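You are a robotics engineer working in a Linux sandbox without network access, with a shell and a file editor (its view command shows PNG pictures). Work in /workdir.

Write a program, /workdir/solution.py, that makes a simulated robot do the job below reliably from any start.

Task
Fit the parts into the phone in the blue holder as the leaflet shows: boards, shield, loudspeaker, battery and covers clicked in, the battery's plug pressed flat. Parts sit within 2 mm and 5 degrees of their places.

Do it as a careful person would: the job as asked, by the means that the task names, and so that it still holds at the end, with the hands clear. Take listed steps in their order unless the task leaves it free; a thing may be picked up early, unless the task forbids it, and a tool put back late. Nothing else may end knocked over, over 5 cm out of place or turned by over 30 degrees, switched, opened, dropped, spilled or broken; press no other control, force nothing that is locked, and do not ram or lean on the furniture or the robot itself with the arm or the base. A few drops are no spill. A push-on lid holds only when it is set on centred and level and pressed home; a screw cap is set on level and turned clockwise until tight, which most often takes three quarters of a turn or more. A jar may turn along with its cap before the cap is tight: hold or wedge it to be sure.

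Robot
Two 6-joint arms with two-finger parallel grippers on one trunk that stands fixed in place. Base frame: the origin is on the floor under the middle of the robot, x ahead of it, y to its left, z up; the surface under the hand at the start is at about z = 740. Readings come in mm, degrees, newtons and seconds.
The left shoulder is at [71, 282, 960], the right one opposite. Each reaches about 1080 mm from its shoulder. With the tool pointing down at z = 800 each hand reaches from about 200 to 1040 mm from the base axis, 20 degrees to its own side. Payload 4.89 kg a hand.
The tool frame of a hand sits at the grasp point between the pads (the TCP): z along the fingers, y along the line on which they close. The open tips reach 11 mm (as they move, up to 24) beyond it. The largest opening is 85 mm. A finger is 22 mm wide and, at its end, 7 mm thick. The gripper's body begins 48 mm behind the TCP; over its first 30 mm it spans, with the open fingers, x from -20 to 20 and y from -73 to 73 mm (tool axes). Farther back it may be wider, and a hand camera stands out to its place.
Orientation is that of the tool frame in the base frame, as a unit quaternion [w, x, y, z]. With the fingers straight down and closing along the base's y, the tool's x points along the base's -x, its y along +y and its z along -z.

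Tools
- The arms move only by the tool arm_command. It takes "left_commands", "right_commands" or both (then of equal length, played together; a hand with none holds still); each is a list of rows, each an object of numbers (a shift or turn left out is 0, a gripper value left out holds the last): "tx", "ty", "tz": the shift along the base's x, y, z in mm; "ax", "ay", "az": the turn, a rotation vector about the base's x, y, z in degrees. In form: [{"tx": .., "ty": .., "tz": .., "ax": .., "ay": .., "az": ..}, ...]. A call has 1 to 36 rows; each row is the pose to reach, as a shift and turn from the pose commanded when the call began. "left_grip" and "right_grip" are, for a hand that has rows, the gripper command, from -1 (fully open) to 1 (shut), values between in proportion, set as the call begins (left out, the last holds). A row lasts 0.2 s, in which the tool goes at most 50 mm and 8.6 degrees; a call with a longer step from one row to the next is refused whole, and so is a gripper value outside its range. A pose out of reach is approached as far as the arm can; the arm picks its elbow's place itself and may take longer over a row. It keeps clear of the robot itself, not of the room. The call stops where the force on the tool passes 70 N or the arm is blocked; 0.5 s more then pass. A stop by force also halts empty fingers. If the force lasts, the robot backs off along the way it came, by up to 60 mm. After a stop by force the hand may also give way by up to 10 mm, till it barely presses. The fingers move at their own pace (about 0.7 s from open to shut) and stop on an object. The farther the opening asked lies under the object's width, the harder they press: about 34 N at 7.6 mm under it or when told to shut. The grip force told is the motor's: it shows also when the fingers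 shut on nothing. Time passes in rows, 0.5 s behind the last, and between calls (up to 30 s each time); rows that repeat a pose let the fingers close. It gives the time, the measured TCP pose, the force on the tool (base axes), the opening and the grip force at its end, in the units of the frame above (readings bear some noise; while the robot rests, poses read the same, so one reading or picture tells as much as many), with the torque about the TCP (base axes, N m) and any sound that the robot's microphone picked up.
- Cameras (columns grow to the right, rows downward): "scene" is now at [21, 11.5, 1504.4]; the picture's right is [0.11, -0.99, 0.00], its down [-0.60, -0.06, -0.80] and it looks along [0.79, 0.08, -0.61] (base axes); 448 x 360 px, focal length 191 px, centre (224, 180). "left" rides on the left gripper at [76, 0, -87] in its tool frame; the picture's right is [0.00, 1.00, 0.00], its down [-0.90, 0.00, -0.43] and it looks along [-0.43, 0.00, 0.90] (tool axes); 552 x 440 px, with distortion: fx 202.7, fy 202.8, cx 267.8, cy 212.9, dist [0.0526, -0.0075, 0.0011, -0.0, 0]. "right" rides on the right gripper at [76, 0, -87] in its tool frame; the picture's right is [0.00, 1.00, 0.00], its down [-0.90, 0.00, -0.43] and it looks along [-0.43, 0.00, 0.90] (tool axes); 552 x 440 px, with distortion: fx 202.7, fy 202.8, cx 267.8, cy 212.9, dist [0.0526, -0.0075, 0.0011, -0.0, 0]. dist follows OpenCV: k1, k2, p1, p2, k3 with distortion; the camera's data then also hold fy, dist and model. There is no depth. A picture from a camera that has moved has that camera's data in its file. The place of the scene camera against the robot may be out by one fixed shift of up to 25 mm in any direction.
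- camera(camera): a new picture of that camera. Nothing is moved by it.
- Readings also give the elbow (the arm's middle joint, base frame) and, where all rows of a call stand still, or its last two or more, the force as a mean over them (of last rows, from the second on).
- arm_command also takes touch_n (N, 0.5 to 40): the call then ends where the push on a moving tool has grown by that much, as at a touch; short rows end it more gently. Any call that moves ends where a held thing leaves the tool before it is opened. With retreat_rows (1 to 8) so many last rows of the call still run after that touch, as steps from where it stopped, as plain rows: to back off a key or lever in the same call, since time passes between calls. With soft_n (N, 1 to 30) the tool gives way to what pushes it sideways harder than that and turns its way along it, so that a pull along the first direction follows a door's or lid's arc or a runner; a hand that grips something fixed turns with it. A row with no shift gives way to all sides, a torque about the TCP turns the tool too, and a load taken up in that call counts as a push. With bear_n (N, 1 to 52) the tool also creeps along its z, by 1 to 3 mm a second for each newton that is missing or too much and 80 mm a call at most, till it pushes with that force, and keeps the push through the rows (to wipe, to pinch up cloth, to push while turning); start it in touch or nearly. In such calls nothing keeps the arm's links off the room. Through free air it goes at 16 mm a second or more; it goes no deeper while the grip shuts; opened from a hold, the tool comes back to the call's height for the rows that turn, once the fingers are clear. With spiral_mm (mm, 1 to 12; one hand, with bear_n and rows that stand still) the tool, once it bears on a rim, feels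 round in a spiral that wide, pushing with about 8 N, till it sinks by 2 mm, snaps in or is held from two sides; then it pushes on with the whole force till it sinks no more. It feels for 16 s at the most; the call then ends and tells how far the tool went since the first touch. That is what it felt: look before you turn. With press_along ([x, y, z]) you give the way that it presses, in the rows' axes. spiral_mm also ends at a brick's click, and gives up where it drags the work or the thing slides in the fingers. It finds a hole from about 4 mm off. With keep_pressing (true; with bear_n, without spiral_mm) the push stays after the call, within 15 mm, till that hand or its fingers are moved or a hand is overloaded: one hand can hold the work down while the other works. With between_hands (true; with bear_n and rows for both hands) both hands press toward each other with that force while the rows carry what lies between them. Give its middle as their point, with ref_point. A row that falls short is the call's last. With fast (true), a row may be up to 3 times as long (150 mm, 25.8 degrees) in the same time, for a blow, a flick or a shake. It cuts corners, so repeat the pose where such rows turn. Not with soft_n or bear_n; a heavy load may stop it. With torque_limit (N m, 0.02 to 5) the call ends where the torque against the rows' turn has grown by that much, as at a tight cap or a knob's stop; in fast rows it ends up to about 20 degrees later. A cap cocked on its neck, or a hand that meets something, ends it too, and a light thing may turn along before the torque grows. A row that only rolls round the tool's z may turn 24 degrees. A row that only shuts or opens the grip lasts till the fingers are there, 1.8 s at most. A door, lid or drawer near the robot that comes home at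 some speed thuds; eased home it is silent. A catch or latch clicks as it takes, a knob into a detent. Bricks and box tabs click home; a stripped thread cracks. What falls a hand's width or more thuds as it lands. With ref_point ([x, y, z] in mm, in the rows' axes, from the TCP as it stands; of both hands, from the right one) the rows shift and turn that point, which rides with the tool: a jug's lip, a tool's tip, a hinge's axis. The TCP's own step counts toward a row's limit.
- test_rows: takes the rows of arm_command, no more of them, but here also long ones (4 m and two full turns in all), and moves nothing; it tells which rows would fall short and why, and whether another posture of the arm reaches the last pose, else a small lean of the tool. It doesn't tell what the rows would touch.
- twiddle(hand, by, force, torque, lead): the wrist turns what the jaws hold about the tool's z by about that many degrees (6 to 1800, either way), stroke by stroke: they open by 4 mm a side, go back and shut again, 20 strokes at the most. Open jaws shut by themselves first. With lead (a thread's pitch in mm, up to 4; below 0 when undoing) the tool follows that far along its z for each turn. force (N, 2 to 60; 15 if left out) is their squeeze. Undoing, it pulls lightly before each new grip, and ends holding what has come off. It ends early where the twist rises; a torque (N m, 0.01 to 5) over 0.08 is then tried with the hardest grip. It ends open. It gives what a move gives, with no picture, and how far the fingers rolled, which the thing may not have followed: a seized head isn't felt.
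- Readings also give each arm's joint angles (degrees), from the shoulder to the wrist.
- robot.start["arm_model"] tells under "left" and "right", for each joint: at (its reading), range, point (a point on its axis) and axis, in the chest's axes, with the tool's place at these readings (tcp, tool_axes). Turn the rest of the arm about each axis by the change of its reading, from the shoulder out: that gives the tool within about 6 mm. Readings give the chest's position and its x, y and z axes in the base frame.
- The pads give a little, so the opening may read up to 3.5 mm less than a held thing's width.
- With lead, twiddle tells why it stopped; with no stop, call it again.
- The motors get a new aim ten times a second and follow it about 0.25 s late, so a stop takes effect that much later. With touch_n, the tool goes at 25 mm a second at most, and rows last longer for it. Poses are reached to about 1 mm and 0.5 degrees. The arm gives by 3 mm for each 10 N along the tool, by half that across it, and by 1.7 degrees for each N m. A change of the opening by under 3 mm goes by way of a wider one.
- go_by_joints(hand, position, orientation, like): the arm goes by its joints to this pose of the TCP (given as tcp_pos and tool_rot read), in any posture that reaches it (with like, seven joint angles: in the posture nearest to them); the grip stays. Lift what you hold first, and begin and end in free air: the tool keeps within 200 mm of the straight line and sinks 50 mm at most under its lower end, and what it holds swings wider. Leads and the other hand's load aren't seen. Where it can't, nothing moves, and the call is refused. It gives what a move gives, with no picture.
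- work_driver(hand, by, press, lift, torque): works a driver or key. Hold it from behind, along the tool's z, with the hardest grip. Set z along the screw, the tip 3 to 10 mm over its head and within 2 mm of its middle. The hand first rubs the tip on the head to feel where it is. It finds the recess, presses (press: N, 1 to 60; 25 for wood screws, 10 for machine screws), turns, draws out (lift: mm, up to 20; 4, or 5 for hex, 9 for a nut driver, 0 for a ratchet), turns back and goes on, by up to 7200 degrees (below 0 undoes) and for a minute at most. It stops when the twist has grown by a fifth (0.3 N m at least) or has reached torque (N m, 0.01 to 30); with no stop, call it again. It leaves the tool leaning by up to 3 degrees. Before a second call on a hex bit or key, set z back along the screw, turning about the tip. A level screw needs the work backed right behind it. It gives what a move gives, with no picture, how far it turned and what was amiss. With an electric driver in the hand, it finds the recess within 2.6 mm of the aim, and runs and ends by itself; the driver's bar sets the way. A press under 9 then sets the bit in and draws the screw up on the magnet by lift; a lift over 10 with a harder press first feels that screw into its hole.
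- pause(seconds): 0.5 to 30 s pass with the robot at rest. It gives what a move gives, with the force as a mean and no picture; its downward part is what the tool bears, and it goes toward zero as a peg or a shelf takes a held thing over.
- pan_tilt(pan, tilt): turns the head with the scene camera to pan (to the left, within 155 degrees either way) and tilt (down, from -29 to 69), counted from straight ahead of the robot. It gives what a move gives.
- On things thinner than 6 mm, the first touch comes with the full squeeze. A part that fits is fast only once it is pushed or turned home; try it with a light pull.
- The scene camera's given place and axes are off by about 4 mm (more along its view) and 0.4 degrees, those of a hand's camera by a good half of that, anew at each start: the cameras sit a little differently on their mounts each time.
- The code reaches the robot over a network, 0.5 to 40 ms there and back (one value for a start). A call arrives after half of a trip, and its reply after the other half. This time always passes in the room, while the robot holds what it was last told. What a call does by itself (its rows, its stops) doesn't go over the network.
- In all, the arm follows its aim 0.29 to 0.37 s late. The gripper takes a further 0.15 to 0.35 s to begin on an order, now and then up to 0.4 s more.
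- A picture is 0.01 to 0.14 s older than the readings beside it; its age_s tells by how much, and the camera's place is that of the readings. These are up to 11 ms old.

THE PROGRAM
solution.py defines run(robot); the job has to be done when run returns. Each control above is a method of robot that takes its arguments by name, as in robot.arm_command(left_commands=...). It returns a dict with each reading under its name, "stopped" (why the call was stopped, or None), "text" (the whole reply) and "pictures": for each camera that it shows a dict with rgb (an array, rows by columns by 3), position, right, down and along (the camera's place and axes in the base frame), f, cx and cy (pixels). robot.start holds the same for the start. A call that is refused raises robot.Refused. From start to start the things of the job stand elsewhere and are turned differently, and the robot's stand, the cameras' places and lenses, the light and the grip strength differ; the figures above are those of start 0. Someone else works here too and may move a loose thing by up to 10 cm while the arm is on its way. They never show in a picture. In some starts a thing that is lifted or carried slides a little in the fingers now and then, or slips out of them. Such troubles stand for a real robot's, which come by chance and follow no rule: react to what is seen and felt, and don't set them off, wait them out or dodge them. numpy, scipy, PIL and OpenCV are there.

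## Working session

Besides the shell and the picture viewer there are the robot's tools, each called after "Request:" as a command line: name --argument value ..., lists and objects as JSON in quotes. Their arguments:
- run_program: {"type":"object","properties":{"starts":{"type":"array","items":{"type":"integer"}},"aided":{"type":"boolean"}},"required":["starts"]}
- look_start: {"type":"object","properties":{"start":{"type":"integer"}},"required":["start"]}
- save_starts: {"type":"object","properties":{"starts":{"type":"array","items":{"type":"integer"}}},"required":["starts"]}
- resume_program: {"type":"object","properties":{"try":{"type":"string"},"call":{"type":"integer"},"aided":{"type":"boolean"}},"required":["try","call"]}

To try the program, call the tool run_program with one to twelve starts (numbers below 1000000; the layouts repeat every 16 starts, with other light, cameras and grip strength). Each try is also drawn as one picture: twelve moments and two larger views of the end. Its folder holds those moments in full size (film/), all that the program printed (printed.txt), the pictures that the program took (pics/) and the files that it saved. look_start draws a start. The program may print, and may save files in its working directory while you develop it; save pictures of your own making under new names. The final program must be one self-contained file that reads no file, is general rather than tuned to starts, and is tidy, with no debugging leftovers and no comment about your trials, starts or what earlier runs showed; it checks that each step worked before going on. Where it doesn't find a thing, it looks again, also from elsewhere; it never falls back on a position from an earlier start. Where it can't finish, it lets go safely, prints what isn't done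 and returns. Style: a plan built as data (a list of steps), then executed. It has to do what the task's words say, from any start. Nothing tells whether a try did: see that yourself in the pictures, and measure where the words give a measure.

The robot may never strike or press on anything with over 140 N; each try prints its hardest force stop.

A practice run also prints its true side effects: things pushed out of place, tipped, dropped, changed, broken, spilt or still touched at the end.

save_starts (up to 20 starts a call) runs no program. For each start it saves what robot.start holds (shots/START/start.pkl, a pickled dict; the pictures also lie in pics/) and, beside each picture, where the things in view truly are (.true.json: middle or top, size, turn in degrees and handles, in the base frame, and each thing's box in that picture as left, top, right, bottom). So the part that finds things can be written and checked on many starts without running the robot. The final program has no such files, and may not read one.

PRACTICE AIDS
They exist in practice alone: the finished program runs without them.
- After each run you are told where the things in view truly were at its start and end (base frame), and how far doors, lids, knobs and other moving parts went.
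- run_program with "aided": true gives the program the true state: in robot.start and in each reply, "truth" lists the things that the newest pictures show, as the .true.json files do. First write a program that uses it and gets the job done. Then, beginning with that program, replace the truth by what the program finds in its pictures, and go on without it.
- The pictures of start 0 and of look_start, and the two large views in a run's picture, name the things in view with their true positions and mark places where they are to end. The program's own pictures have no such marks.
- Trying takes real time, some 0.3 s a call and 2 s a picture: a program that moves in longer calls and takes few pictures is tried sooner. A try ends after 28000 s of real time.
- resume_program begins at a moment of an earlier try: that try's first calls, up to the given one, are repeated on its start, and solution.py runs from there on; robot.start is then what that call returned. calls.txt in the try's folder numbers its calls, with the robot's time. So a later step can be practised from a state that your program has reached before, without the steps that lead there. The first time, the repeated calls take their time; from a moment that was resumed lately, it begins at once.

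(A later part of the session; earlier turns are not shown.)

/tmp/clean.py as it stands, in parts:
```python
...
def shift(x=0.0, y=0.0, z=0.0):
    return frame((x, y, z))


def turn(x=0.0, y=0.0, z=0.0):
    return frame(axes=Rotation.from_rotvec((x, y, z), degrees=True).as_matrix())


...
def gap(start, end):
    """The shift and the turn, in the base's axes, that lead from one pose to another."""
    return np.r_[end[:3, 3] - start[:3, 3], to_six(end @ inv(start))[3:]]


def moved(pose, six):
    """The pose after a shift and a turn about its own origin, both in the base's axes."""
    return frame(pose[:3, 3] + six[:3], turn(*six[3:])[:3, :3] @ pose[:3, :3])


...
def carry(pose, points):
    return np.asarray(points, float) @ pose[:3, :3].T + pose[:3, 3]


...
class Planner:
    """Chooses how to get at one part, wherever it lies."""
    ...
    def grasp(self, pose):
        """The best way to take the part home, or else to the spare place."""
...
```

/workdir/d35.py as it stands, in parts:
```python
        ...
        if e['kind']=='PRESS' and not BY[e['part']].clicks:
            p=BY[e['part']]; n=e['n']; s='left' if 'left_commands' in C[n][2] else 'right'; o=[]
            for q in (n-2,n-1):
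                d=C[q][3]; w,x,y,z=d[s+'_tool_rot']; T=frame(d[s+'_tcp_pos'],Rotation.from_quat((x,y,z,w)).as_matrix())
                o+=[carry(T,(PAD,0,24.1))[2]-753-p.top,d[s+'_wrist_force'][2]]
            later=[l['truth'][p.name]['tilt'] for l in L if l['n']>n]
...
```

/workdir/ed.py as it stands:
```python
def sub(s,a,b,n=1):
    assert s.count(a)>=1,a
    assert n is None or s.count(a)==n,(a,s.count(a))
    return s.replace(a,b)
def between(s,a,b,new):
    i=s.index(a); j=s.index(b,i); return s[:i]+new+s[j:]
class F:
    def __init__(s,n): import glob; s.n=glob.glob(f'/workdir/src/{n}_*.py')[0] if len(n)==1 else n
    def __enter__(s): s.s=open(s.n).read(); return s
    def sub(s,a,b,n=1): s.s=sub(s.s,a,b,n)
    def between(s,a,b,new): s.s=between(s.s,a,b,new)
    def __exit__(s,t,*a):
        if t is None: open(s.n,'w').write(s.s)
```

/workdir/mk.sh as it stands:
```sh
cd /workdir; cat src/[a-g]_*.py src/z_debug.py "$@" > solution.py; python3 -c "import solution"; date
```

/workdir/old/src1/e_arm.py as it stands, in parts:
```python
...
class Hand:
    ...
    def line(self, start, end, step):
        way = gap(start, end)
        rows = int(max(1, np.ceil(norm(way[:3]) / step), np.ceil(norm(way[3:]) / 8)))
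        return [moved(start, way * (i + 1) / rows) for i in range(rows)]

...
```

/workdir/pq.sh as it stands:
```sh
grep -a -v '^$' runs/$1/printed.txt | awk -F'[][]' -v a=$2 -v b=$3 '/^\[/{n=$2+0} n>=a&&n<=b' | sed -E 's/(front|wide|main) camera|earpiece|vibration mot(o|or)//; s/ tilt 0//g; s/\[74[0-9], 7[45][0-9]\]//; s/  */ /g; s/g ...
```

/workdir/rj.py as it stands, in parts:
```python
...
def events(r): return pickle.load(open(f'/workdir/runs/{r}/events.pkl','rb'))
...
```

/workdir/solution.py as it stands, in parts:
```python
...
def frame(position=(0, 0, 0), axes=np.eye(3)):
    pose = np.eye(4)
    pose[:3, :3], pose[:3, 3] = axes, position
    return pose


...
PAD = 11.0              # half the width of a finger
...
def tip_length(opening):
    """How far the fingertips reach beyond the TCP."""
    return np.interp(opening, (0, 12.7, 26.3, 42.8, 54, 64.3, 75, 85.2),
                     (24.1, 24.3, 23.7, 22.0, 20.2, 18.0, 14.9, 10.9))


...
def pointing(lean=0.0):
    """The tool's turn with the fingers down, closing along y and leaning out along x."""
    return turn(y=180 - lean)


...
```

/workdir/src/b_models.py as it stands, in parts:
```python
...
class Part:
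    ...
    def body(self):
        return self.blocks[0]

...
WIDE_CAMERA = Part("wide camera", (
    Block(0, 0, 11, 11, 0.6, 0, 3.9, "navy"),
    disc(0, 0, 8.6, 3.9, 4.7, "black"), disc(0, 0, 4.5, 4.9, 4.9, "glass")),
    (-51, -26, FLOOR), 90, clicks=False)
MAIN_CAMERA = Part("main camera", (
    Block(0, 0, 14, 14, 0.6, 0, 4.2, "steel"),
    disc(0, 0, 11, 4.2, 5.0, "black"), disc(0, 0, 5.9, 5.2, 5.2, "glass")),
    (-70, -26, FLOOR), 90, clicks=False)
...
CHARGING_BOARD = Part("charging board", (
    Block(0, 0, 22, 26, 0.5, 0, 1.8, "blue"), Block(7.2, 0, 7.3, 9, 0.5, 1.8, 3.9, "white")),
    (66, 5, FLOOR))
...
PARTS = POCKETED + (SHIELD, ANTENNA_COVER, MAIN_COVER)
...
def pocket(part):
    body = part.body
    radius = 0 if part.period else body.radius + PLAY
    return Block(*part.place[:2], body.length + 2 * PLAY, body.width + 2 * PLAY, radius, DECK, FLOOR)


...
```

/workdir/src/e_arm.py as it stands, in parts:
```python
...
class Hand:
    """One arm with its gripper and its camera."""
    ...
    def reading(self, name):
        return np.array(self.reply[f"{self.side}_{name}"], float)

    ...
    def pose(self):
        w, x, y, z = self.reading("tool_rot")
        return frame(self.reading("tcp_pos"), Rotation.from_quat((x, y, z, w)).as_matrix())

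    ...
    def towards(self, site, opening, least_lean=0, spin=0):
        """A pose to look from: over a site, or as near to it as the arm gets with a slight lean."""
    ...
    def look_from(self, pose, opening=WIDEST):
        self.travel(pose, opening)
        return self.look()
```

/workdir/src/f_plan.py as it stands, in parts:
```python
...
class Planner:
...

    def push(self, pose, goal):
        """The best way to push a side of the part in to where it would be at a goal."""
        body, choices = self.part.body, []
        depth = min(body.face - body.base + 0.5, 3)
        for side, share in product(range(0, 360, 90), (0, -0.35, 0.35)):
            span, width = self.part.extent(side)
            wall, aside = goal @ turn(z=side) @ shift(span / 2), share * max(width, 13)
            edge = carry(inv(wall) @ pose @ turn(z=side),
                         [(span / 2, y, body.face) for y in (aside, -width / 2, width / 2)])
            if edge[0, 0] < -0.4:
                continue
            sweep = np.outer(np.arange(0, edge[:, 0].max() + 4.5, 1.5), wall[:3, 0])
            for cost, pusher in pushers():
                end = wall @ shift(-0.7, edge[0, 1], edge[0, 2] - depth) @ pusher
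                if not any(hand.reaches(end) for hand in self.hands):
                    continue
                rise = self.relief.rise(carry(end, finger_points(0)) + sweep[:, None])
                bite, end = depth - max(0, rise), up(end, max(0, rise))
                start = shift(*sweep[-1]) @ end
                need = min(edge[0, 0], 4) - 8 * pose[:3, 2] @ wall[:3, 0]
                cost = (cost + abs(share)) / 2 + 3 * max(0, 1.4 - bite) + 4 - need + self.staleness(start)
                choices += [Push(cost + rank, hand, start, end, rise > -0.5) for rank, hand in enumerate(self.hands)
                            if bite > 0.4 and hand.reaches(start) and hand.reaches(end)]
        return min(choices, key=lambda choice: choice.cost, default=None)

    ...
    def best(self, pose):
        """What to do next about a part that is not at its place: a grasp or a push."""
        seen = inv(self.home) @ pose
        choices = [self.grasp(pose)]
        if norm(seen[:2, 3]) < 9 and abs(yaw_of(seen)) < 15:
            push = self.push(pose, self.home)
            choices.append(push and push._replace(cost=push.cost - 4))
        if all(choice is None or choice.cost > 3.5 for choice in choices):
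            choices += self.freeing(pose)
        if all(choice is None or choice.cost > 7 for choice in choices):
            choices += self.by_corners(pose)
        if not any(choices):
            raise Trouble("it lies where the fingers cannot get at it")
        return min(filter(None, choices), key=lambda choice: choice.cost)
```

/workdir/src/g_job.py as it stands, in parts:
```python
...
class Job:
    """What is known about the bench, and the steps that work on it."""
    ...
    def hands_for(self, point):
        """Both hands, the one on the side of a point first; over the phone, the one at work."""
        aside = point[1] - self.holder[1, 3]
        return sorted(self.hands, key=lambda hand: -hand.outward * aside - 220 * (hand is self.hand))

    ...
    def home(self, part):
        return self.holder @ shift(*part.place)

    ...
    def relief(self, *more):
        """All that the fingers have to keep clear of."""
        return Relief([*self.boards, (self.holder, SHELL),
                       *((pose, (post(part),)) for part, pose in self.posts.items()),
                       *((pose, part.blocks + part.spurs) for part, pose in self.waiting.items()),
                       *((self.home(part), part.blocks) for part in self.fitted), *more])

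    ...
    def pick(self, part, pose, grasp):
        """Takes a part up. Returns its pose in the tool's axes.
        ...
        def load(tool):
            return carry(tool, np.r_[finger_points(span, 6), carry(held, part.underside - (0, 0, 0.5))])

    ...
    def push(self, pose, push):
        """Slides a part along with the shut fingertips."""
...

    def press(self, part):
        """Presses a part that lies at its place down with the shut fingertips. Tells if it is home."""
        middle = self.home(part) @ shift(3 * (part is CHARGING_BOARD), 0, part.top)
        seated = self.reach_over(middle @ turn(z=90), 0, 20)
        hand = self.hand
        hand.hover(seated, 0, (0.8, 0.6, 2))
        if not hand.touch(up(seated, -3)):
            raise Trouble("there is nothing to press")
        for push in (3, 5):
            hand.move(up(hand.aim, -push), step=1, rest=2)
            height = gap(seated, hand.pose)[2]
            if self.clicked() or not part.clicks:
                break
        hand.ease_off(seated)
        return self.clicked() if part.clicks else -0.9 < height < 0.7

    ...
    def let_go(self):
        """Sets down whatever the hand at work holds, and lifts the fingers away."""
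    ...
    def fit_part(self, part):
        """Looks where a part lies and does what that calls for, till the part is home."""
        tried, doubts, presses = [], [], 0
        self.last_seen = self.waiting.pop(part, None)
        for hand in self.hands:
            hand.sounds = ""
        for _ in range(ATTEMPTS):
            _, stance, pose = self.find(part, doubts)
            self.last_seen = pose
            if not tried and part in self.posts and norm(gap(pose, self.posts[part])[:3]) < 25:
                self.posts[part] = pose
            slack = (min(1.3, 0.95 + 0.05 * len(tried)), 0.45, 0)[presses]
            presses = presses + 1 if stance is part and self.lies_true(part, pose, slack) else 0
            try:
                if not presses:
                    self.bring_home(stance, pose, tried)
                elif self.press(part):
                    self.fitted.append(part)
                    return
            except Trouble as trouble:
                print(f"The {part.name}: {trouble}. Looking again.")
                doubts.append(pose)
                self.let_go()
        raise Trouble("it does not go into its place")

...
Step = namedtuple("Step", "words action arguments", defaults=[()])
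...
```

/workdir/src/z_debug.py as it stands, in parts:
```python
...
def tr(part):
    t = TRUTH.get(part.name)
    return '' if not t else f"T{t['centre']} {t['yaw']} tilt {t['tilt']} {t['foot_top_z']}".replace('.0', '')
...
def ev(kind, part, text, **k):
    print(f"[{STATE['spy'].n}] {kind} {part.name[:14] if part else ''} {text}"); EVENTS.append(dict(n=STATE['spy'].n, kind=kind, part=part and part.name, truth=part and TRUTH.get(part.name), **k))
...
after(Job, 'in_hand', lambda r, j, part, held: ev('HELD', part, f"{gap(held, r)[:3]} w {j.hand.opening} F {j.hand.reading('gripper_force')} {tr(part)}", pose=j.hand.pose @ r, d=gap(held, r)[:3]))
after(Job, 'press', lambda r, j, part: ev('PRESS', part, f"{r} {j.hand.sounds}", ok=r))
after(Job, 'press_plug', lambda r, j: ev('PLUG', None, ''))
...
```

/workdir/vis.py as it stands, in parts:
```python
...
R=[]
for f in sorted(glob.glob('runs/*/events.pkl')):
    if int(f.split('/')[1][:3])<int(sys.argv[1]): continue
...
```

```bash
cd /workdir && cat > x_rim.py <<'E'

ATTEMPTS = 14
RNG = np.random.default_rng()
_ease = Hand.ease_off
def ease(h, contact):
    STATE['height'] = gap(contact, h.pose)[:3]; STATE['force'] = h.reading('wrist_force'); _ease(h, contact)
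Hand.ease_off = ease
_press = Job.press
def press(j, part):
    r = _press(j, part)
    if STATE.get('peek'):
        j.hand.look_from(j.hand.towards(shift(*j.home(part)[:3, 3]) @ shift(-8, 0, 30), 60), 60)
    ev('FELT', part, f"{STATE['height']} {STATE['force']} {tr(part)}", h=STATE['height'], ok=r); return r
Job.press = press; STATE['peek'] = True
_put = Job.put
def put(j, part, held, grasp):
    off = STATE.pop('off', None)
    if off is not None: grasp = grasp._replace(goal=moved(grasp.goal, off))
    _put(j, part, held, grasp)
    if off is not None: STATE['n0'] = STATE['spy'].n; ev('DROP', part, f'{off}', off=off)
Job.put = put
def askew():
    a = RNG.choice([0, 90, 180, 180, 270])
    STATE['off'] = np.r_[carry(turn(z=a), (RNG.uniform(1.2, 2.2), RNG.normal(0, .4), 0)), 0, 0, RNG.normal(0, 3)]
def rim(j, part):
    for k in range(4 if part in (WIDE_CAMERA, MAIN_CAMERA) else 1):
        try:
            askew()
            if k:
                j.fitted.remove(part); pose = j.home(part)
                move = Planner(part, j.hands_for(pose[:3, 3]), j.relief(), pose, pose, []).grasp(pose)
                try: j.put(part, j.pick(part, pose, move), move)
                except (Trouble, AttributeError) as e: print('no pick', e); j.let_go(); STATE.pop('off', None); STATE['n0'] = STATE['spy'].n
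                j.waiting[part] = pose
            j.fit_part(part); ev('DONE', part, f"calls {STATE['spy'].n - STATE['n0']} {tr(part)}", ok=True)
        except Trouble as e:
            ev('DONE', part, f"FAILED {e} {tr(part)}", ok=False); j.let_go(); j.fitted.append(part); break
PLAN = PLAN[:4] + [Step('rim', rim, (p,)) for p in PARTS if not p.clicks]
E
sh mk.sh x_rim.py
```

```text
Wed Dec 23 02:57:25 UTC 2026
```

Request:
run_program --starts '[138,133,119,118]' --aided true

```text
start 138: the program ran to its end; ended at 729 s after 477 calls; force stops 0; side effects: none; picture: runs/038_start138/film.png
truly, at the start (base frame, mm): main camera middle [769.0, 143.0, 755.0], turned -86.0 degrees; wide camera middle [831.0, 203.0, 755.0], turned -100.0 degrees; front camera middle [768.0, 85.0, 754.0], turned -88.0 degrees; earpiece middle [771.0, 205.0, 754.0], turned -97.0 degrees; main board middle [829.0, 145.0, 754.0], turned -89.0 degrees; copper shield can middle [828.0, 83.0, 752.0], turned -96.0 degrees; charging board middle [861.0, -338.0, 754.0], turned -74.0 degrees; loudspeaker box middle [850.0, -284.0, 754.0], turned -85.0 degrees; yellow-edged phone battery middle [759.0, -339.0, 754.0], turned -77.0 degrees; main board cover middle [902.0, 169.0, 752.0], turned -95.0 degrees; white antenna cover middle [872.0, -395.0, 752.0], turned -75.0 degrees; steel heater tube middle [795.0, 305.0, 789.0], turned -90.0 degrees; knurled ring nut middle [720.0, 315.0, 747.0], turned -90.0 degrees; new heater middle [855.0, 305.0, 782.0], turned -90.0 degrees; heater stand middle [855.0, 305.0, 753.0], turned -90.0 degrees; battery parts board middle [816.0, -347.0, 746.0], turned -79.0 degrees
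truly, at the end (base frame, mm): main camera middle [839.0, -30.0, 756.0], turned -90.0 degrees; wide camera middle [839.0, -50.0, 756.0], turned -91.0 degrees; front camera middle [889.0, -26.0, 755.0], turned -90.0 degrees; earpiece middle [868.0, -25.0, 755.0], turned -90.0 degrees; vibration motor middle [889.0, -167.0, 756.0], turned -125.0 degrees; main board middle [829.0, 145.0, 754.0], turned -89.0 degrees; copper shield can middle [828.0, 83.0, 752.0], turned -96.0 degrees; charging board middle [861.0, -338.0, 754.0], turned -74.0 degrees; loudspeaker box middle [850.0, -284.0, 754.0], turned -85.0 degrees; yellow-edged phone battery middle [759.0, -339.0, 754.0], turned -77.0 degrees; main board cover middle [902.0, 169.0, 752.0], turned -95.0 degrees; white antenna cover middle [872.0, -395.0, 752.0], turned -75.0 degrees; knurled ring nut middle [720.0, 315.0, 747.0], turned -90.0 degrees; steel heater tube middle [795.0, 305.0, 789.0], turned -90.0 degrees; battery parts board middle [816.0, -347.0, 746.0], turned -79.0 degrees; new heater middle [855.0, 305.0, 782.0], turned -90.0 degrees
truly, parts that move: battery ribbon plug turns from 0 (shut) to 70 (open) degrees: 45 at the start, 45 to 45 on the way, 45 at the end

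start 133: the program ran to its end; ended at 2408 s after 1252 calls; force stops 0; side effects: none; picture: runs/038_start133/film.png
truly, at the start (base frame, mm): main camera middle [798.0, 200.0, 755.0], turned -84.0 degrees; wide camera middle [858.0, 262.0, 755.0], turned -98.0 degrees; earpiece middle [798.0, 262.0, 754.0], turned -95.0 degrees; main board middle [858.0, 204.0, 754.0], turned -87.0 degrees; charging board middle [975.0, -271.0, 754.0], turned -64.0 degrees; loudspeaker box middle [955.0, -220.0, 754.0], turned -75.0 degrees; yellow-edged phone battery middle [875.0, -291.0, 754.0], turned -67.0 degrees; main board cover middle [930.0, 229.0, 752.0], turned -93.0 degrees; white antenna cover middle [996.0, -326.0, 752.0], turned -65.0 degrees; knurled ring nut middle [820.0, 365.0, 747.0], turned -90.0 degrees; steel heater tube middle [895.0, 355.0, 789.0], turned -90.0 degrees; small parts board middle [870.0, 200.0, 746.0], turned -90.0 degrees
truly, at the end (base frame, mm): main camera middle [938.0, 20.0, 756.0], turned -90.0 degrees; wide camera middle [939.0, 1.0, 756.0], turned -89.0 degrees; front camera middle [989.0, 25.0, 755.0], turned -90.0 degrees; vibration motor middle [991.0, -116.0, 755.0], turned -123.0 degrees; main board middle [858.0, 204.0, 754.0], turned -87.0 degrees; copper shield can middle [858.0, 142.0, 752.0], turned -94.0 degrees; yellow-edged phone battery middle [875.0, -291.0, 754.0], turned -67.0 degrees; main board cover middle [930.0, 229.0, 752.0], turned -93.0 degrees; white antenna cover middle [996.0, -326.0, 752.0], turned -65.0 degrees; steel heater tube middle [895.0, 355.0, 789.0], turned -90.0 degrees
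truly, parts that move: battery ribbon plug turns from 0 (shut) to 70 (open) degrees: 45 at the start, 45 to 45 on the way, 45 at the end

start 119: the program ran to its end; ended at 789 s after 520 calls; force stops 0; side effects: none; picture: runs/038_start119/film.png
truly, at the start (base frame, mm): main camera middle [666.0, 171.0, 755.0], turned -69.0 degrees; wide camera middle [708.0, 246.0, 755.0], turned -83.0 degrees; front camera middle [681.0, 115.0, 754.0], turned -71.0 degrees; earpiece middle [650.0, 231.0, 754.0], turned -80.0 degrees; vibration motor middle [807.0, 156.0, 754.0], turned -75.0 degrees; main board middle [723.0, 190.0, 754.0], turned -72.0 degrees; copper shield can middle [739.0, 130.0, 752.0], turned -79.0 degrees; charging board middle [809.0, -263.0, 754.0], turned -91.0 degrees; loudspeaker box middle [815.0, -208.0, 754.0], turned -102.0 degrees; yellow-edged phone battery middle [711.0, -234.0, 754.0], turned -94.0 degrees; main board cover middle [786.0, 234.0, 752.0], turned -78.0 degrees; white antenna cover middle [803.0, -320.0, 752.0], turned -92.0 degrees; steel heater tube middle [745.0, 355.0, 789.0], turned -90.0 degrees; knurled ring nut middle [670.0, 365.0, 747.0], turned -90.0 degrees; new heater middle [805.0, 355.0, 782.0], turned -90.0 degrees; small parts board middle [736.0, 189.0, 746.0], turned -75.0 degrees
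truly, at the end (base frame, mm): main camera middle [790.0, 19.0, 756.0], turned -90.0 degrees; wide camera middle [789.0, 0.0, 756.0], turned -90.0 degrees; front camera middle [839.0, 24.0, 755.0], turned -91.0 degrees; earpiece middle [819.0, 25.0, 755.0], turned -90.0 degrees; vibration motor middle [842.0, -117.0, 755.0], turned -101.0 degrees; main board middle [723.0, 190.0, 754.0], turned -72.0 degrees; charging board middle [809.0, -263.0, 754.0], turned -91.0 degrees; loudspeaker box middle [815.0, -208.0, 754.0], turned -102.0 degrees; yellow-edged phone battery middle [711.0, -234.0, 754.0], turned -94.0 degrees; main board cover middle [786.0, 234.0, 752.0], turned -78.0 degrees; white antenna cover middle [803.0, -320.0, 752.0], turned -92.0 degrees; knurled ring nut middle [670.0, 365.0, 747.0], turned -90.0 degrees; steel heater tube middle [745.0, 355.0, 789.0], turned -90.0 degrees; new heater middle [805.0, 355.0, 782.0], turned -90.0 degrees; heater stand middle [805.0, 355.0, 753.0], turned -90.0 degrees; battery parts board middle [764.0, -258.0, 746.0], turned -96.0 degrees
truly, parts that move: battery ribbon plug turns from 0 (shut) to 70 (open) degrees: 45 at the start, 45 to 45 on the way, 45 at the end

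start 118: the program ran to its end; ended at 661 s after 462 calls; force stops 0; side effects: none; picture: runs/038_start118/film.png
truly, at the start (base frame, mm): main camera middle [788.0, 123.0, 755.0], turned -90.0 degrees; wide camera middle [854.0, 178.0, 755.0], turned -104.0 degrees; front camera middle [781.0, 66.0, 754.0], turned -92.0 degrees; earpiece middle [794.0, 185.0, 754.0], turned -101.0 degrees; main board middle [848.0, 121.0, 754.0], turned -93.0 degrees; copper shield can middle [841.0, 59.0, 752.0], turned -100.0 degrees; charging board middle [978.0, -315.0, 754.0], turned -73.0 degrees; loudspeaker box middle [967.0, -261.0, 754.0], turned -84.0 degrees; yellow-edged phone battery middle [877.0, -318.0, 754.0], turned -76.0 degrees; main board cover middle [922.0, 139.0, 752.0], turned -99.0 degrees; white antenna cover middle [990.0, -372.0, 752.0], turned -74.0 degrees; knurled ring nut middle [770.0, 315.0, 747.0], turned -90.0 degrees; steel heater tube middle [845.0, 305.0, 789.0], turned -90.0 degrees; small parts board middle [859.0, 115.0, 746.0], turned -96.0 degrees; new heater middle [905.0, 305.0, 782.0], turned -90.0 degrees; heater stand middle [905.0, 305.0, 753.0], turned -90.0 degrees
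truly, at the end (base frame, mm): main camera middle [888.0, -30.0, 756.0], turned -90.0 degrees; wide camera middle [888.0, -49.0, 756.0], turned -90.0 degrees; front camera middle [939.0, -25.0, 755.0], turned -90.0 degrees; earpiece middle [917.0, -24.0, 755.0], turned -90.0 degrees; vibration motor middle [941.0, -166.0, 755.0], turned -117.0 degrees; main board middle [848.0, 121.0, 754.0], turned -93.0 degrees; copper shield can middle [841.0, 59.0, 752.0], turned -100.0 degrees; charging board middle [978.0, -315.0, 754.0], turned -73.0 degrees; loudspeaker box middle [967.0, -261.0, 754.0], turned -84.0 degrees; yellow-edged phone battery middle [877.0, -318.0, 754.0], turned -76.0 degrees; main board cover middle [922.0, 139.0, 752.0], turned -99.0 degrees; white antenna cover middle [990.0, -372.0, 752.0], turned -74.0 degrees; knurled ring nut middle [770.0, 315.0, 747.0], turned -90.0 degrees; steel heater tube middle [845.0, 305.0, 789.0], turned -90.0 degrees; new heater middle [905.0, 305.0, 782.0], turned -90.0 degrees
truly, parts that move: battery ribbon plug turns from 0 (shut) to 70 (open) degrees: 45 at the start, 45 to 45 on the way, 45 at the end
```

```bash
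cd /workdir && cat > rim.py <<'E'
import pickle,glob,sys,numpy as np
np.set_printoptions(precision=1,suppress=True)
for f in sorted(glob.glob(f'runs/{sys.argv[1]}_*/events.pkl')):
    print(f.split('/')[1]); line=None
    for e in pickle.load(open(f,'rb')):
        k=e['kind']; t=e['truth']; T=f"{t['tilt']}" if t else '?'
        if k=='DROP': line=f" {e['part'][:5]} {e['off'][[0,1,5]]}:"
        elif line is None: continue
        elif k=='SEE': o=e['off']; line+=f" see({o[1]:.1f},{-o[0]:.1f},t{o[4]:.0f}|{T})" if np.hypot(*o[:2])<9 else ' s'
        elif k=='FELT': line+=f" F{e['h'][2]:.2f}{'+' if e['ok'] else '-'}|{T}"
        elif k in('PUSH','GRASP'): line+=' '+k
        elif k=='DONE': print(line[:700], 'OK' if e['ok'] else 'FAIL'); line=None
E
python3 rim.py 038
```

```text
038_start118
 front [ 1.4 -0.2 -3.9]: see(2.2,0.3,t23|27) PUSH see(-1.0,0.3,t0|0) F-0.19+|0 OK
 earpi [-0.  -1.7 -3.4]: see(-0.5,-0.9,t19|30) F1.09-|0 see(-1.0,0.5,t0|0) PUSH see(-0.8,0.0,t0|0) F0.29+|0 OK
 wide  [-1.5 -0.1 -3.3]: see(-1.3,0.5,t0|0) F0.19+|0 OK
 wide  [-1.4  0.8  0.8]: see(-1.2,0.4,t0|0) F-0.21+|0 OK
 wide  [-1.5 -0.3 -1.6]: see(-0.9,-0.5,t0|0) F0.09+|0 OK
 wide  [-0.1  1.7 -0.3]: see(-0.9,1.9,t13|18) PUSH see(-0.9,0.7,t0|0) F0.19+|0 OK
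 main  [-1.5 -0.1 -2.3]: see(-1.1,-0.1,t0|0) F-0.11+|0 OK
 vibra [-0.  -1.4  2.8]: see(-0.1,0.5,t0|0) F-0.11+|0 OK
038_start119
 front [ 0.6  1.2 -7.7]: see(0.4,0.0,t0|0) F-0.31+|0 OK
 earpi [-1.7  0.1 -1.4]: see(-0.2,0.1,t0|12) F1.19-|12 see(-0.5,0.0,t0|12) F1.19-|12 see(-1.6,0.2,t10|12) PUSH see(-1.5,0.1,t9|12) F0.89-|12 see(-0.7,0.0,t9|12) F0.99-|12 see(-2.0,-0.1,t10|12) PUSH see(0.1,-0.2,t0|0) F0.19+|0 OK
 wide  [ 0.1 -1.8 -1.2]: see(0.9,-0.9,t0|17) F1.79-|0 see(-0.8,0.6,t0|0) PUSH see(-0.5,0.1,t0|0) F-0.11+|0 OK
 wide  [ 2.2 -0.   2.1]: see(1.4,-1.1,t0|17) F1.19-|17 see(1.2,-1.0,t0|17) PUSH see(-1.0,-0.3,t0|0) F-0.11+|0 OK
 wide  [-0.6 -1.8 -1.5]: see(0.7,-1.6,t0|17) F1.39-|0 see(-0.6,-0.5,t0|0) F-0.01+|0 OK
 main  [-2.1 -0.1 -5.4]: see(-1.9,-0.6,t10|12) F0.79-|13 see(-1.7,-0.4,t10|13) PUSH see(-0.8,-0.4,t9|13) F1.09-|0 see(0.6,-0.5,t0|0) F-0.11+|0 OK
 vibra [ 1.7 -0.1 -3.4]: see(3.4,-0.1,t19|23) PUSH see(0.2,-0.5,t0|0) F-0.11+|0 OK
038_start133
 front [-1.6  0.2 -3.9]: s GRASP see(-0.2,0.2,t0|0) F-0.07+|0 OK
 earpi [ 0.2  2.2 -0.8]: s s see(-0.6,-1.5,t0|90) see(-0.3,-1.4,t0|90) PUSH s s see(-1.1,-0.7,t0|90) see(0.0,0.1,t12|90) GRASP s s s s s s s s s s s s s s s see(-3.5,0.3,t0|0) s s s PUSH s s s s s s s s s s s s s s s s see(-3.5,-0.3,t0|0) s s s s PUSH s s s s s s s s s s s s s s see(-0.4,-0.1,t0|0) s s s s s s s s s see(-0.5,-0.4,t0|0) s s s s s PUSH s s s s s s s s s s s s s see(-4.0,0.5,t0|0) s see(-0.4,0.0,t0|0) s s s s s s see(-0.8,-0.2,t0|0) see(-0.6,-0.1,t0|0) s s s PUSH s s PUSH s s s s s s s s s s s s see(-3.9,0.1,t0|0) s s s s s see(-1.0,0.1,t0|0) see(-0.6,0.1,t0|0) s s s F-1.09-|0 see(-1.5,0.3,t0|0) see(-1.1,0.8,t0|0) PUSH see(-0.8,0.4,t0|0) see(0.1,-0.2,t9|0) F-1.09-|0 see(-1.5,0. FAIL
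 wide  [ 1.5 -0.5 -3.2]: see(1.3,-0.2,t0|17) F1.29-|0 see(-1.0,0.5,t0|0) PUSH see(-1.5,0.8,t0|0) F0.09+|0 OK
 wide  [-0.1 -1.4  2.2]: see(-0.8,-0.3,t0|0) F-0.21+|0 OK
 wide  [-1.9 -0.1  3.1]: see(-1.7,-0.2,t16|17) F0.89-|17 see(-1.9,-0.1,t0|17) PUSH see(-1.3,0.2,t0|0) F-0.01+|0 OK
 wide  [-1.8  0.7  7. ]: see(-1.7,0.7,t0|0) F0.09+|0 OK
 main  [ 0.1 -2.   0.7]: see(-0.8,0.6,t0|0) F-0.21+|0 OK
 vibra [-1.6 -0.2  5.8]: see(-0.1,-0.0,t0|0) F-0.31+|0 OK
038_start138
 front [0.3 1.4 2.1]: see(0.2,-0.1,t0|0) F-0.11+|0 OK
 earpi [ 1.2  0.1 -1.6]: see(-0.3,0.2,t0|0) F0.19+|0 OK
 wide  [ 0.4 -1.3  0.4]: see(-1.2,0.8,t0|0) F-0.21+|0 OK
 wide  [2.1 0.6 2.6]: see(1.3,-0.6,t0|18) F1.09-|18 see(2.4,-0.4,t0|18) PUSH see(1.2,-0.4,t0|18) F0.99-|18 see(1.3,-0.3,t0|18) PUSH see(1.2,-0.6,t0|17) F1.09-|17 see(0.9,-0.3,t0|17) PUSH see(-0.8,0.8,t0|0) F-0.11+|0 OK
 wide  [-1.9 -0.4  4.3]: see(-2.4,0.2,t13|17) PUSH see(-1.2,0.2,t13|17) F1.19-|17 see(-1.7,0.4,t12|17) PUSH see(-0.7,0.6,t0|0) F-0.01+|0 OK
 wide  [-1.5 -0.2  4.5]: see(-0.9,0.4,t0|0) F0.09+|0 OK
 main  [-0.1  1.8 -0.2]: see(-1.0,0.1,t0|0) F-0.01+|0 OK
 vibra [-2.1 -0.2 -4.4]: s see(-1.9,-0.3,t0|20) F0.54+|21 OK
```

```bash
cd /workdir && cat > hts.py <<'E'
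import pickle,glob,sys,collections
from solution import *
H=collections.defaultdict(list)
for f in sorted(glob.glob('runs/*/events.pkl')):
    if int(f.split('/')[1][:3])<20: continue
    C={c[0]:c for c in pickle.load(open(f.replace('events','calls'),'rb'))}
    for e in pickle.load(open(f,'rb')):
        if e['kind']!='PRESS' or not e['ok']: continue
        part=next(p for p in PARTS if p.name==e['part'])
        if part.clicks: continue
        n,name,k,r=C[e['n']-(2 if int(f.split('/')[1][:3])>35 else 1)]; s='left' if 'left_commands' in k else 'right'
        w,x,y,z=r[s+'_tool_rot']; pose=frame(r[s+'_tcp_pos'],Rotation.from_quat((x,y,z,w)).as_matrix())
        lean=2*round(np.degrees(np.arcsin(-pose[2,0]))/2); ideal=shift(z=753+part.top)@pointing(lean)@shift(-PAD,0,-tip_length(0))
        H[part.name].append((pose[2,3]-ideal[2,3],f.split('/')[1],n,norm(r[s+'_wrist_force'])))
for p,h in H.items():
    a=np.array([x[0] for x in h]); print(p,len(a),np.percentile(a,[0,2,10,50,90,98,100]).round(2),[(round(x[0],2),x[1],x[2]) for x in h if x[0]>.42], np.percentile([x[3] for x in h],[5,50,95]))
E
python3 hts.py; sh pq.sh 038_start133 130 260 | head -40
```

```text
earpiece 72 [-0.21 -0.21 -0.11  0.09  0.29  0.31  0.39] [] [3.17 4.74 6.19]
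wide camera 86 [-0.41 -0.31 -0.21 -0.01  0.09  0.19  0.19] [] [3.41 5.01 6.32]
vibration motor 73 [-0.41 -0.34 -0.31 -0.11 -0.01  0.15  0.54] [(np.float64(0.54), '038_start138', 470)] [3.5  4.88 5.76]
front camera 75 [-0.41 -0.41 -0.31 -0.19 -0.07  0.01  0.09] [] [3.28 4.79 5.86]
main camera 90 [-0.41 -0.31 -0.31 -0.11 -0.01  0.09  0.19] [] [3.59 5.14 6.18]
[139] SEE 0.31 e2 off [ 1.5 -0.6 0. 1.1 0. ] T[968, 24, 757] -90 tilt 90 [753, 760]
[143] SEE 0.44 e4 off [ 1.4 -0.3 0. 1.2 0. ] T[968, 24, 757] -90 tilt 90 [753, 760]
[143] PUSH left lean 24 head 1 cost 8.1 G way [ 0.27 -12. 0. ]
[156] SEE 0.05 u2 [983.6 12.3 764.1] -6.2 tilt 19 T[968, 24, 757] -90 tilt 90 [753, 760]
[160] SEE -0.02 u4 [951.3 27. 755.5] -85.9 T[968, 24, 757] -90 tilt 90 [753, 760]
[174] SEE 0.40 e2 off [ 0.7 -1.1 0. 0.2 0. ] T[968, 24, 757] -90 tilt 90 [753, 760]
[178] SEE 0.27 e4 off [-0.1 0. -0.4 2.2 11.7] T[968, 24, 757] -90 tilt 90 [753, 760]
[178] GRASP right lean 24 head -3 cost 4.7 G span 3.35 home
[189] HELD [0. 0. 0.] w 4.2 F 38.6 T[968, 23, 767] -87 tilt 87 [764, 771]
[191] SUNK 0.93 match 0.79
[199] SEE 0.05 u2 [ 905.4 -120.6 740. ] -29.5 T[906, -120, 742] -30 
[203] SEE 0.05 u4 [ 905.4 -120.6 740. ] -29.1 T[906, -120, 742] -30 
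[217] SEE 0.08 u2 [ 905.3 -120.7 740. ] -29.5 T[906, -120, 742] -30 
[221] SEE 0.10 u4 [ 905.3 -120.7 740. ] -29.2 T[906, -120, 742] -30 
[225] SEE -0.85 u2 [1070.9 -358.8 764.9] -5.9 T[906, -120, 742] -30 
[229] SEE 0.13 u2 [981.7 -86.8 767.3] -179.3 T[906, -120, 742] -30 
[233] SEE 0.11 u4 [997.4 -87.1 755.2] -177.0 tilt 26 T[906, -120, 742] -30 
[237] SEE 0.08 u2 [ 905.3 -120.7 740. ] -29.2 T[906, -120, 742] -30 
[241] SEE 0.09 u4 [ 905.4 -120.7 740. ] -29.6 T[906, -120, 742] -30 
[245] SEE 0.12 u2 [985.5 -56.9 762.4] -179.1 T[906, -120, 742] -30 
[249] SEE 0.11 u4 [997.2 -57.5 755. ] -175.2 tilt 24 T[906, -120, 742] -30 
[253] SEE 0.07 u2 [989.7 -69.2 760.2] -0.2 T[906, -120, 742] -30 
[257] SEE 0.07 u4 [986.7 -60.5 762.8] -179.6 T[906, -120, 742] -30 
```

```bash
cd /workdir && python3 - <<'E'
from ed import *
with F('f') as f:
    f.sub('''    def push(self, pose, goal):
        """The best way to push a side of the part in to where it would be at a goal."""''',
'''    def push(self, pose, goal, beyond=0.7):
        """The best way to push a side of the part in, a little beyond where it would be at a goal."""''')
    f.sub('shift(-0.7, edge[0, 1]','shift(-beyond, edge[0, 1]')
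    f.sub('push = self.push(pose, self.home)','push = self.push(pose, self.home, 0.7 if self.part.clicks else 1.5)')
with F('g') as f:
    f.sub('''    def press(self, part):
        """Presses a part that lies at its place down with the shut fingertips. Tells if it is home."""
        middle = self.home(part) @ shift(3 * (part is CHARGING_BOARD), 0, part.top)
''','''    def press(self, part, pose):
        """Presses a part that lies at its place down with the shut fingertips. Tells if it is home.

        One without catches is felt on the side on which it may ride on the rim of its pocket.
        """
        aside = 0 if part.clicks else np.clip((inv(self.home(part)) @ pose)[1, 3] / 9, -0.2, 0.2) * part.body.width
        middle = self.home(part) @ shift(3 * (part is CHARGING_BOARD), aside, part.top)
''')
    f.sub('-0.9 < height < 0.7','-0.9 < height < 0.45')
    f.sub('elif self.press(part):','elif self.press(part, pose):')
E
sed -i "s/after(Job, 'press', lambda r, j, part:/after(Job, 'press', lambda r, j, part, pose:/" src/z_debug.py
sed -i "s/def press(j, part):/def press(j, part, pose):/; s/_press(j, part)/_press(j, part, pose)/; s/RNG.choice(\[0, 90, 180, 180, 270\])/RNG.choice([0, 0, 180, 180, 180, 270] + [90] * (part in (WIDE_CAMERA, MAIN_CAMERA, MOTOR)))/; s/askew()/askew(part)/; s/RNG.uniform(1.2, 2.2)/RNG.uniform(1.6, 2.2) * (1 if part in (WIDE_CAMERA, MAIN_CAMERA, MOTOR) else .8)/" x_rim.py
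sh mk.sh x_rim.py
```

```text
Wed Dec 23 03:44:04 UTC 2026
```

Request:
run_program --starts '[138,149,119,123,121,126]' --aided true

```text
start 138: the program ran to its end; ended at 1080 s after 708 calls; force stops 0; side effects: none; picture: runs/039_start138/film.png
truly, at the start (base frame, mm): main camera middle [769.0, 143.0, 755.0], turned -86.0 degrees; wide camera middle [831.0, 203.0, 755.0], turned -100.0 degrees; front camera middle [768.0, 85.0, 754.0], turned -88.0 degrees; earpiece middle [771.0, 205.0, 754.0], turned -97.0 degrees; main board middle [829.0, 145.0, 754.0], turned -89.0 degrees; copper shield can middle [828.0, 83.0, 752.0], turned -96.0 degrees; charging board middle [861.0, -338.0, 754.0], turned -74.0 degrees; loudspeaker box middle [850.0, -284.0, 754.0], turned -85.0 degrees; yellow-edged phone battery middle [759.0, -339.0, 754.0], turned -77.0 degrees; main board cover middle [902.0, 169.0, 752.0], turned -95.0 degrees; white antenna cover middle [872.0, -395.0, 752.0], turned -75.0 degrees; steel heater tube middle [795.0, 305.0, 789.0], turned -90.0 degrees; knurled ring nut middle [720.0, 315.0, 747.0], turned -90.0 degrees; new heater middle [855.0, 305.0, 782.0], turned -90.0 degrees; heater stand middle [855.0, 305.0, 753.0], turned -90.0 degrees; battery parts board middle [816.0, -347.0, 746.0], turned -79.0 degrees
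truly, at the end (base frame, mm): main camera middle [839.0, -30.0, 756.0], turned -90.0 degrees; wide camera middle [839.0, -49.0, 756.0], turned -90.0 degrees; front camera middle [889.0, -25.0, 755.0], turned -90.0 degrees; earpiece middle [868.0, -25.0, 755.0], turned -90.0 degrees; vibration motor middle [892.0, -166.0, 755.0], turned -122.0 degrees; main board middle [829.0, 145.0, 754.0], turned -89.0 degrees; copper shield can middle [828.0, 83.0, 752.0], turned -96.0 degrees; charging board middle [861.0, -338.0, 754.0], turned -74.0 degrees; loudspeaker box middle [850.0, -284.0, 754.0], turned -85.0 degrees; yellow-edged phone battery middle [759.0, -339.0, 754.0], turned -77.0 degrees; main board cover middle [902.0, 169.0, 752.0], turned -95.0 degrees; white antenna cover middle [872.0, -395.0, 752.0], turned -75.0 degrees; knurled ring nut middle [720.0, 315.0, 747.0], turned -90.0 degrees; steel heater tube middle [795.0, 305.0, 789.0], turned -90.0 degrees; battery parts board middle [816.0, -347.0, 746.0], turned -79.0 degrees; new heater middle [855.0, 305.0, 782.0], turned -90.0 degrees
truly, parts that move: battery ribbon plug turns from 0 (shut) to 70 (open) degrees: 45 at the start, 45 to 45 on the way, 45 at the end

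start 149: the program ran to its end; ended at 836 s after 581 calls; force stops 0; side effects: none; picture: runs/039_start149/film.png
truly, at the start (base frame, mm): main camera middle [798.0, 200.0, 755.0], turned -84.0 degrees; wide camera middle [858.0, 262.0, 755.0], turned -98.0 degrees; main board middle [858.0, 204.0, 754.0], turned -87.0 degrees; copper shield can middle [858.0, 142.0, 752.0], turned -94.0 degrees; yellow-edged phone battery middle [875.0, -291.0, 754.0], turned -67.0 degrees; main board cover middle [930.0, 229.0, 752.0], turned -93.0 degrees; white antenna cover middle [996.0, -326.0, 752.0], turned -65.0 degrees; knurled ring nut middle [820.0, 365.0, 747.0], turned -90.0 degrees; steel heater tube middle [895.0, 355.0, 789.0], turned -90.0 degrees; small parts board middle [870.0, 200.0, 746.0], turned -90.0 degrees
truly, at the end (base frame, mm): main camera middle [938.0, 19.0, 756.0], turned -90.0 degrees; wide camera middle [939.0, 0.0, 756.0], turned -90.0 degrees; front camera middle [989.0, 24.0, 755.0], turned -90.0 degrees; earpiece middle [968.0, 25.0, 755.0], turned -90.0 degrees; vibration motor middle [992.0, -116.0, 755.0], turned -157.0 degrees; main board middle [858.0, 204.0, 754.0], turned -87.0 degrees; copper shield can middle [858.0, 142.0, 752.0], turned -94.0 degrees; charging board middle [975.0, -271.0, 754.0], turned -64.0 degrees; yellow-edged phone battery middle [875.0, -291.0, 754.0], turned -67.0 degrees; main board cover middle [930.0, 229.0, 752.0], turned -93.0 degrees; white antenna cover middle [996.0, -326.0, 752.0], turned -65.0 degrees; knurled ring nut middle [820.0, 365.0, 747.0], turned -90.0 degrees; steel heater tube middle [895.0, 355.0, 789.0], turned -90.0 degrees
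truly, parts that move: battery ribbon plug turns from 0 (shut) to 70 (open) degrees: 45 at the start, 45 to 45 on the way, 45 at the end

start 119: the program ran to its end; ended at 639 s after 426 calls; force stops 0; side effects: none; picture: runs/039_start119/film.png
truly, at the start (base frame, mm): main camera middle [666.0, 171.0, 755.0], turned -69.0 degrees; wide camera middle [708.0, 246.0, 755.0], turned -83.0 degrees; front camera middle [681.0, 115.0, 754.0], turned -71.0 degrees; earpiece middle [650.0, 231.0, 754.0], turned -80.0 degrees; vibration motor middle [807.0, 156.0, 754.0], turned -75.0 degrees; main board middle [723.0, 190.0, 754.0], turned -72.0 degrees; copper shield can middle [739.0, 130.0, 752.0], turned -79.0 degrees; charging board middle [809.0, -263.0, 754.0], turned -91.0 degrees; loudspeaker box middle [815.0, -208.0, 754.0], turned -102.0 degrees; yellow-edged phone battery middle [711.0, -234.0, 754.0], turned -94.0 degrees; main board cover middle [786.0, 234.0, 752.0], turned -78.0 degrees; white antenna cover middle [803.0, -320.0, 752.0], turned -92.0 degrees; steel heater tube middle [745.0, 355.0, 789.0], turned -90.0 degrees; knurled ring nut middle [670.0, 365.0, 747.0], turned -90.0 degrees; new heater middle [805.0, 355.0, 782.0], turned -90.0 degrees; small parts board middle [736.0, 189.0, 746.0], turned -75.0 degrees
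truly, at the end (base frame, mm): main camera middle [789.0, 19.0, 756.0], turned -90.0 degrees; wide camera middle [789.0, 0.0, 756.0], turned -90.0 degrees; front camera middle [839.0, 24.0, 755.0], turned -90.0 degrees; earpiece middle [818.0, 25.0, 755.0], turned -90.0 degrees; vibration motor middle [842.0, -116.0, 755.0], turned -94.0 degrees; main board middle [723.0, 190.0, 754.0], turned -72.0 degrees; charging board middle [809.0, -263.0, 754.0], turned -91.0 degrees; loudspeaker box middle [815.0, -208.0, 754.0], turned -102.0 degrees; yellow-edged phone battery middle [711.0, -234.0, 754.0], turned -94.0 degrees; main board cover middle [786.0, 234.0, 752.0], turned -78.0 degrees; white antenna cover middle [803.0, -320.0, 752.0], turned -92.0 degrees; knurled ring nut middle [670.0, 365.0, 747.0], turned -90.0 degrees; steel heater tube middle [745.0, 355.0, 789.0], turned -90.0 degrees; new heater middle [805.0, 355.0, 782.0], turned -90.0 degrees; heater stand middle [805.0, 355.0, 753.0], turned -90.0 degrees; battery parts board middle [764.0, -258.0, 746.0], turned -96.0 degrees
truly, parts that move: battery ribbon plug turns from 0 (shut) to 70 (open) degrees: 45 at the start, 45 to 45 on the way, 45 at the end

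start 123: the program ran to its end; ended at 856 s after 557 calls; force stops 0; side effects: none; picture: runs/039_start123/film.png
truly, at the start (base frame, mm): main camera middle [660.0, 156.0, 755.0], turned -90.0 degrees; wide camera middle [726.0, 212.0, 755.0], turned -104.0 degrees; front camera middle [654.0, 99.0, 754.0], turned -92.0 degrees; earpiece middle [666.0, 218.0, 754.0], turned -101.0 degrees; main board middle [720.0, 154.0, 754.0], turned -93.0 degrees; copper shield can middle [714.0, 93.0, 752.0], turned -100.0 degrees; charging board middle [772.0, -348.0, 754.0], turned -65.0 degrees; loudspeaker box middle [753.0, -296.0, 754.0], turned -76.0 degrees; yellow-edged phone battery middle [672.0, -365.0, 754.0], turned -68.0 degrees; main board cover middle [794.0, 173.0, 752.0], turned -99.0 degrees; white antenna cover middle [792.0, -402.0, 752.0], turned -66.0 degrees; steel heater tube middle [695.0, 305.0, 789.0], turned -90.0 degrees; knurled ring nut middle [620.0, 315.0, 747.0], turned -90.0 degrees; empty phone frame middle [765.0, -100.0, 754.0], turned -90.0 degrees; new heater middle [755.0, 305.0, 782.0], turned -90.0 degrees; battery parts board middle [730.0, -363.0, 746.0], turned -70.0 degrees
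truly, at the end (base frame, mm): main camera middle [739.0, -30.0, 756.0], turned -90.0 degrees; wide camera middle [739.0, -49.0, 756.0], turned -90.0 degrees; front camera middle [789.0, -25.0, 755.0], turned -90.0 degrees; earpiece middle [768.0, -24.0, 755.0], turned -90.0 degrees; vibration motor middle [791.0, -166.0, 755.0], turned -132.0 degrees; main board middle [720.0, 154.0, 754.0], turned -93.0 degrees; copper shield can middle [714.0, 93.0, 752.0], turned -100.0 degrees; charging board middle [772.0, -348.0, 754.0], turned -65.0 degrees; loudspeaker box middle [753.0, -296.0, 754.0], turned -76.0 degrees; yellow-edged phone battery middle [672.0, -365.0, 754.0], turned -68.0 degrees; main board cover middle [794.0, 173.0, 752.0], turned -99.0 degrees; white antenna cover middle [792.0, -402.0, 752.0], turned -66.0 degrees; knurled ring nut middle [620.0, 315.0, 747.0], turned -90.0 degrees; steel heater tube middle [695.0, 305.0, 789.0], turned -90.0 degrees; battery ribbon plug middle [662.0, -318.0, 761.0], turned to 45.0 degrees (shut 0.0, open 70.0); battery parts board middle [730.0, -363.0, 746.0], turned -70.0 degrees
truly, parts that move: battery ribbon plug turns from 0 (shut) to 70 (open) degrees: 45 at the start, 45 to 45 on the way, 45 at the end

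start 121: the program ran to its end; ended at 640 s after 406 calls; force stops 0; side effects: none; picture: runs/039_start121/film.png
truly, at the start (base frame, mm): main camera middle [786.0, 235.0, 755.0], turned -74.0 degrees; wide camera middle [835.0, 306.0, 755.0], turned -88.0 degrees; earpiece middle [776.0, 296.0, 754.0], turned -85.0 degrees; main board middle [845.0, 249.0, 754.0], turned -77.0 degrees; copper shield can middle [856.0, 188.0, 752.0], turned -84.0 degrees; charging board middle [924.0, -224.0, 754.0], turned -72.0 degrees; loudspeaker box middle [911.0, -171.0, 754.0], turned -83.0 degrees; yellow-edged phone battery middle [823.0, -230.0, 754.0], turned -75.0 degrees; main board cover middle [911.0, 287.0, 752.0], turned -83.0 degrees; white antenna cover middle [938.0, -281.0, 752.0], turned -73.0 degrees; knurled ring nut middle [770.0, 415.0, 747.0], turned -90.0 degrees; steel heater tube middle [845.0, 405.0, 789.0], turned -90.0 degrees; small parts board middle [857.0, 247.0, 746.0], turned -80.0 degrees; new heater middle [905.0, 405.0, 782.0], turned -90.0 degrees; heater stand middle [905.0, 405.0, 753.0], turned -90.0 degrees; burnt heater middle [965.0, 405.0, 782.0], turned -90.0 degrees
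truly, at the end (base frame, mm): main camera middle [889.0, 70.0, 756.0], turned -90.0 degrees; wide camera middle [889.0, 51.0, 756.0], turned -89.0 degrees; front camera middle [939.0, 75.0, 755.0], turned -90.0 degrees; earpiece middle [918.0, 76.0, 755.0], turned -90.0 degrees; vibration motor middle [941.0, -66.0, 755.0], turned -95.0 degrees; charging board middle [924.0, -224.0, 754.0], turned -72.0 degrees; loudspeaker box middle [911.0, -171.0, 754.0], turned -83.0 degrees; yellow-edged phone battery middle [823.0, -230.0, 754.0], turned -75.0 degrees; main board cover middle [911.0, 287.0, 752.0], turned -83.0 degrees; white antenna cover middle [938.0, -281.0, 752.0], turned -73.0 degrees; knurled ring nut middle [770.0, 415.0, 747.0], turned -90.0 degrees; steel heater tube middle [845.0, 405.0, 789.0], turned -90.0 degrees; battery ribbon plug middle [818.0, -182.0, 761.0], turned to 45.0 degrees (shut 0.0, open 70.0); heater stand middle [905.0, 405.0, 753.0], turned -90.0 degrees; small parts board middle [857.0, 247.0, 746.0], turned -80.0 degrees
truly, parts that move: battery ribbon plug turns from 0 (shut) to 70 (open) degrees: 45 at the start, 45 to 45 on the way, 45 at the end

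start 126: the program ran to its end; ended at 936 s after 617 calls; force stops 0; side effects: none; picture: runs/039_start126/film.png
truly, at the start (base frame, mm): main camera middle [736.0, 245.0, 755.0], turned -74.0 degrees; wide camera middle [784.0, 317.0, 755.0], turned -88.0 degrees; front camera middle [746.0, 188.0, 754.0], turned -76.0 degrees; earpiece middle [725.0, 306.0, 754.0], turned -85.0 degrees; main board middle [794.0, 260.0, 754.0], turned -77.0 degrees; copper shield can middle [805.0, 199.0, 752.0], turned -84.0 degrees; charging board middle [871.0, -185.0, 754.0], turned -86.0 degrees; loudspeaker box middle [872.0, -130.0, 754.0], turned -97.0 degrees; yellow-edged phone battery middle [771.0, -165.0, 754.0], turned -89.0 degrees; main board cover middle [861.0, 298.0, 752.0], turned -83.0 degrees; white antenna cover middle [870.0, -243.0, 752.0], turned -87.0 degrees; battery parts board middle [826.0, -184.0, 746.0], turned -91.0 degrees; knurled ring nut middle [720.0, 465.0, 747.0], turned -90.0 degrees; steel heater tube middle [795.0, 455.0, 789.0], turned -90.0 degrees; empty phone frame middle [865.0, 50.0, 754.0], turned -90.0 degrees; small parts board middle [807.0, 258.0, 746.0], turned -80.0 degrees
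truly, at the end (base frame, mm): main camera middle [839.0, 119.0, 756.0], turned -90.0 degrees; wide camera middle [839.0, 100.0, 756.0], turned -90.0 degrees; front camera middle [889.0, 124.0, 755.0], turned -90.0 degrees; earpiece middle [868.0, 125.0, 755.0], turned -91.0 degrees; vibration motor middle [892.0, -17.0, 755.0], turned -114.0 degrees; charging board middle [871.0, -185.0, 754.0], turned -86.0 degrees; loudspeaker box middle [872.0, -130.0, 754.0], turned -97.0 degrees; yellow-edged phone battery middle [771.0, -165.0, 754.0], turned -89.0 degrees; main board cover middle [861.0, 298.0, 752.0], turned -83.0 degrees; white antenna cover middle [870.0, -243.0, 752.0], turned -87.0 degrees; steel heater tube middle [795.0, 455.0, 789.0], turned -90.0 degrees; heater stand middle [855.0, 455.0, 753.0], turned -90.0 degrees; small parts board middle [807.0, 258.0, 746.0], turned -80.0 degrees; purple cloth middle [885.0, -528.0, 761.0], its own corners [[811.0, -482.0, 747.0], [876.0, -546.0, 740.0], [842.0, -577.0, 758.0], [911.0, -437.0, 742.0]], 24% lying open
truly, parts that move: battery ribbon plug turns from 0 (shut) to 70 (open) degrees: 45 at the start, 45 to 45 on the way, 45 at the end
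```

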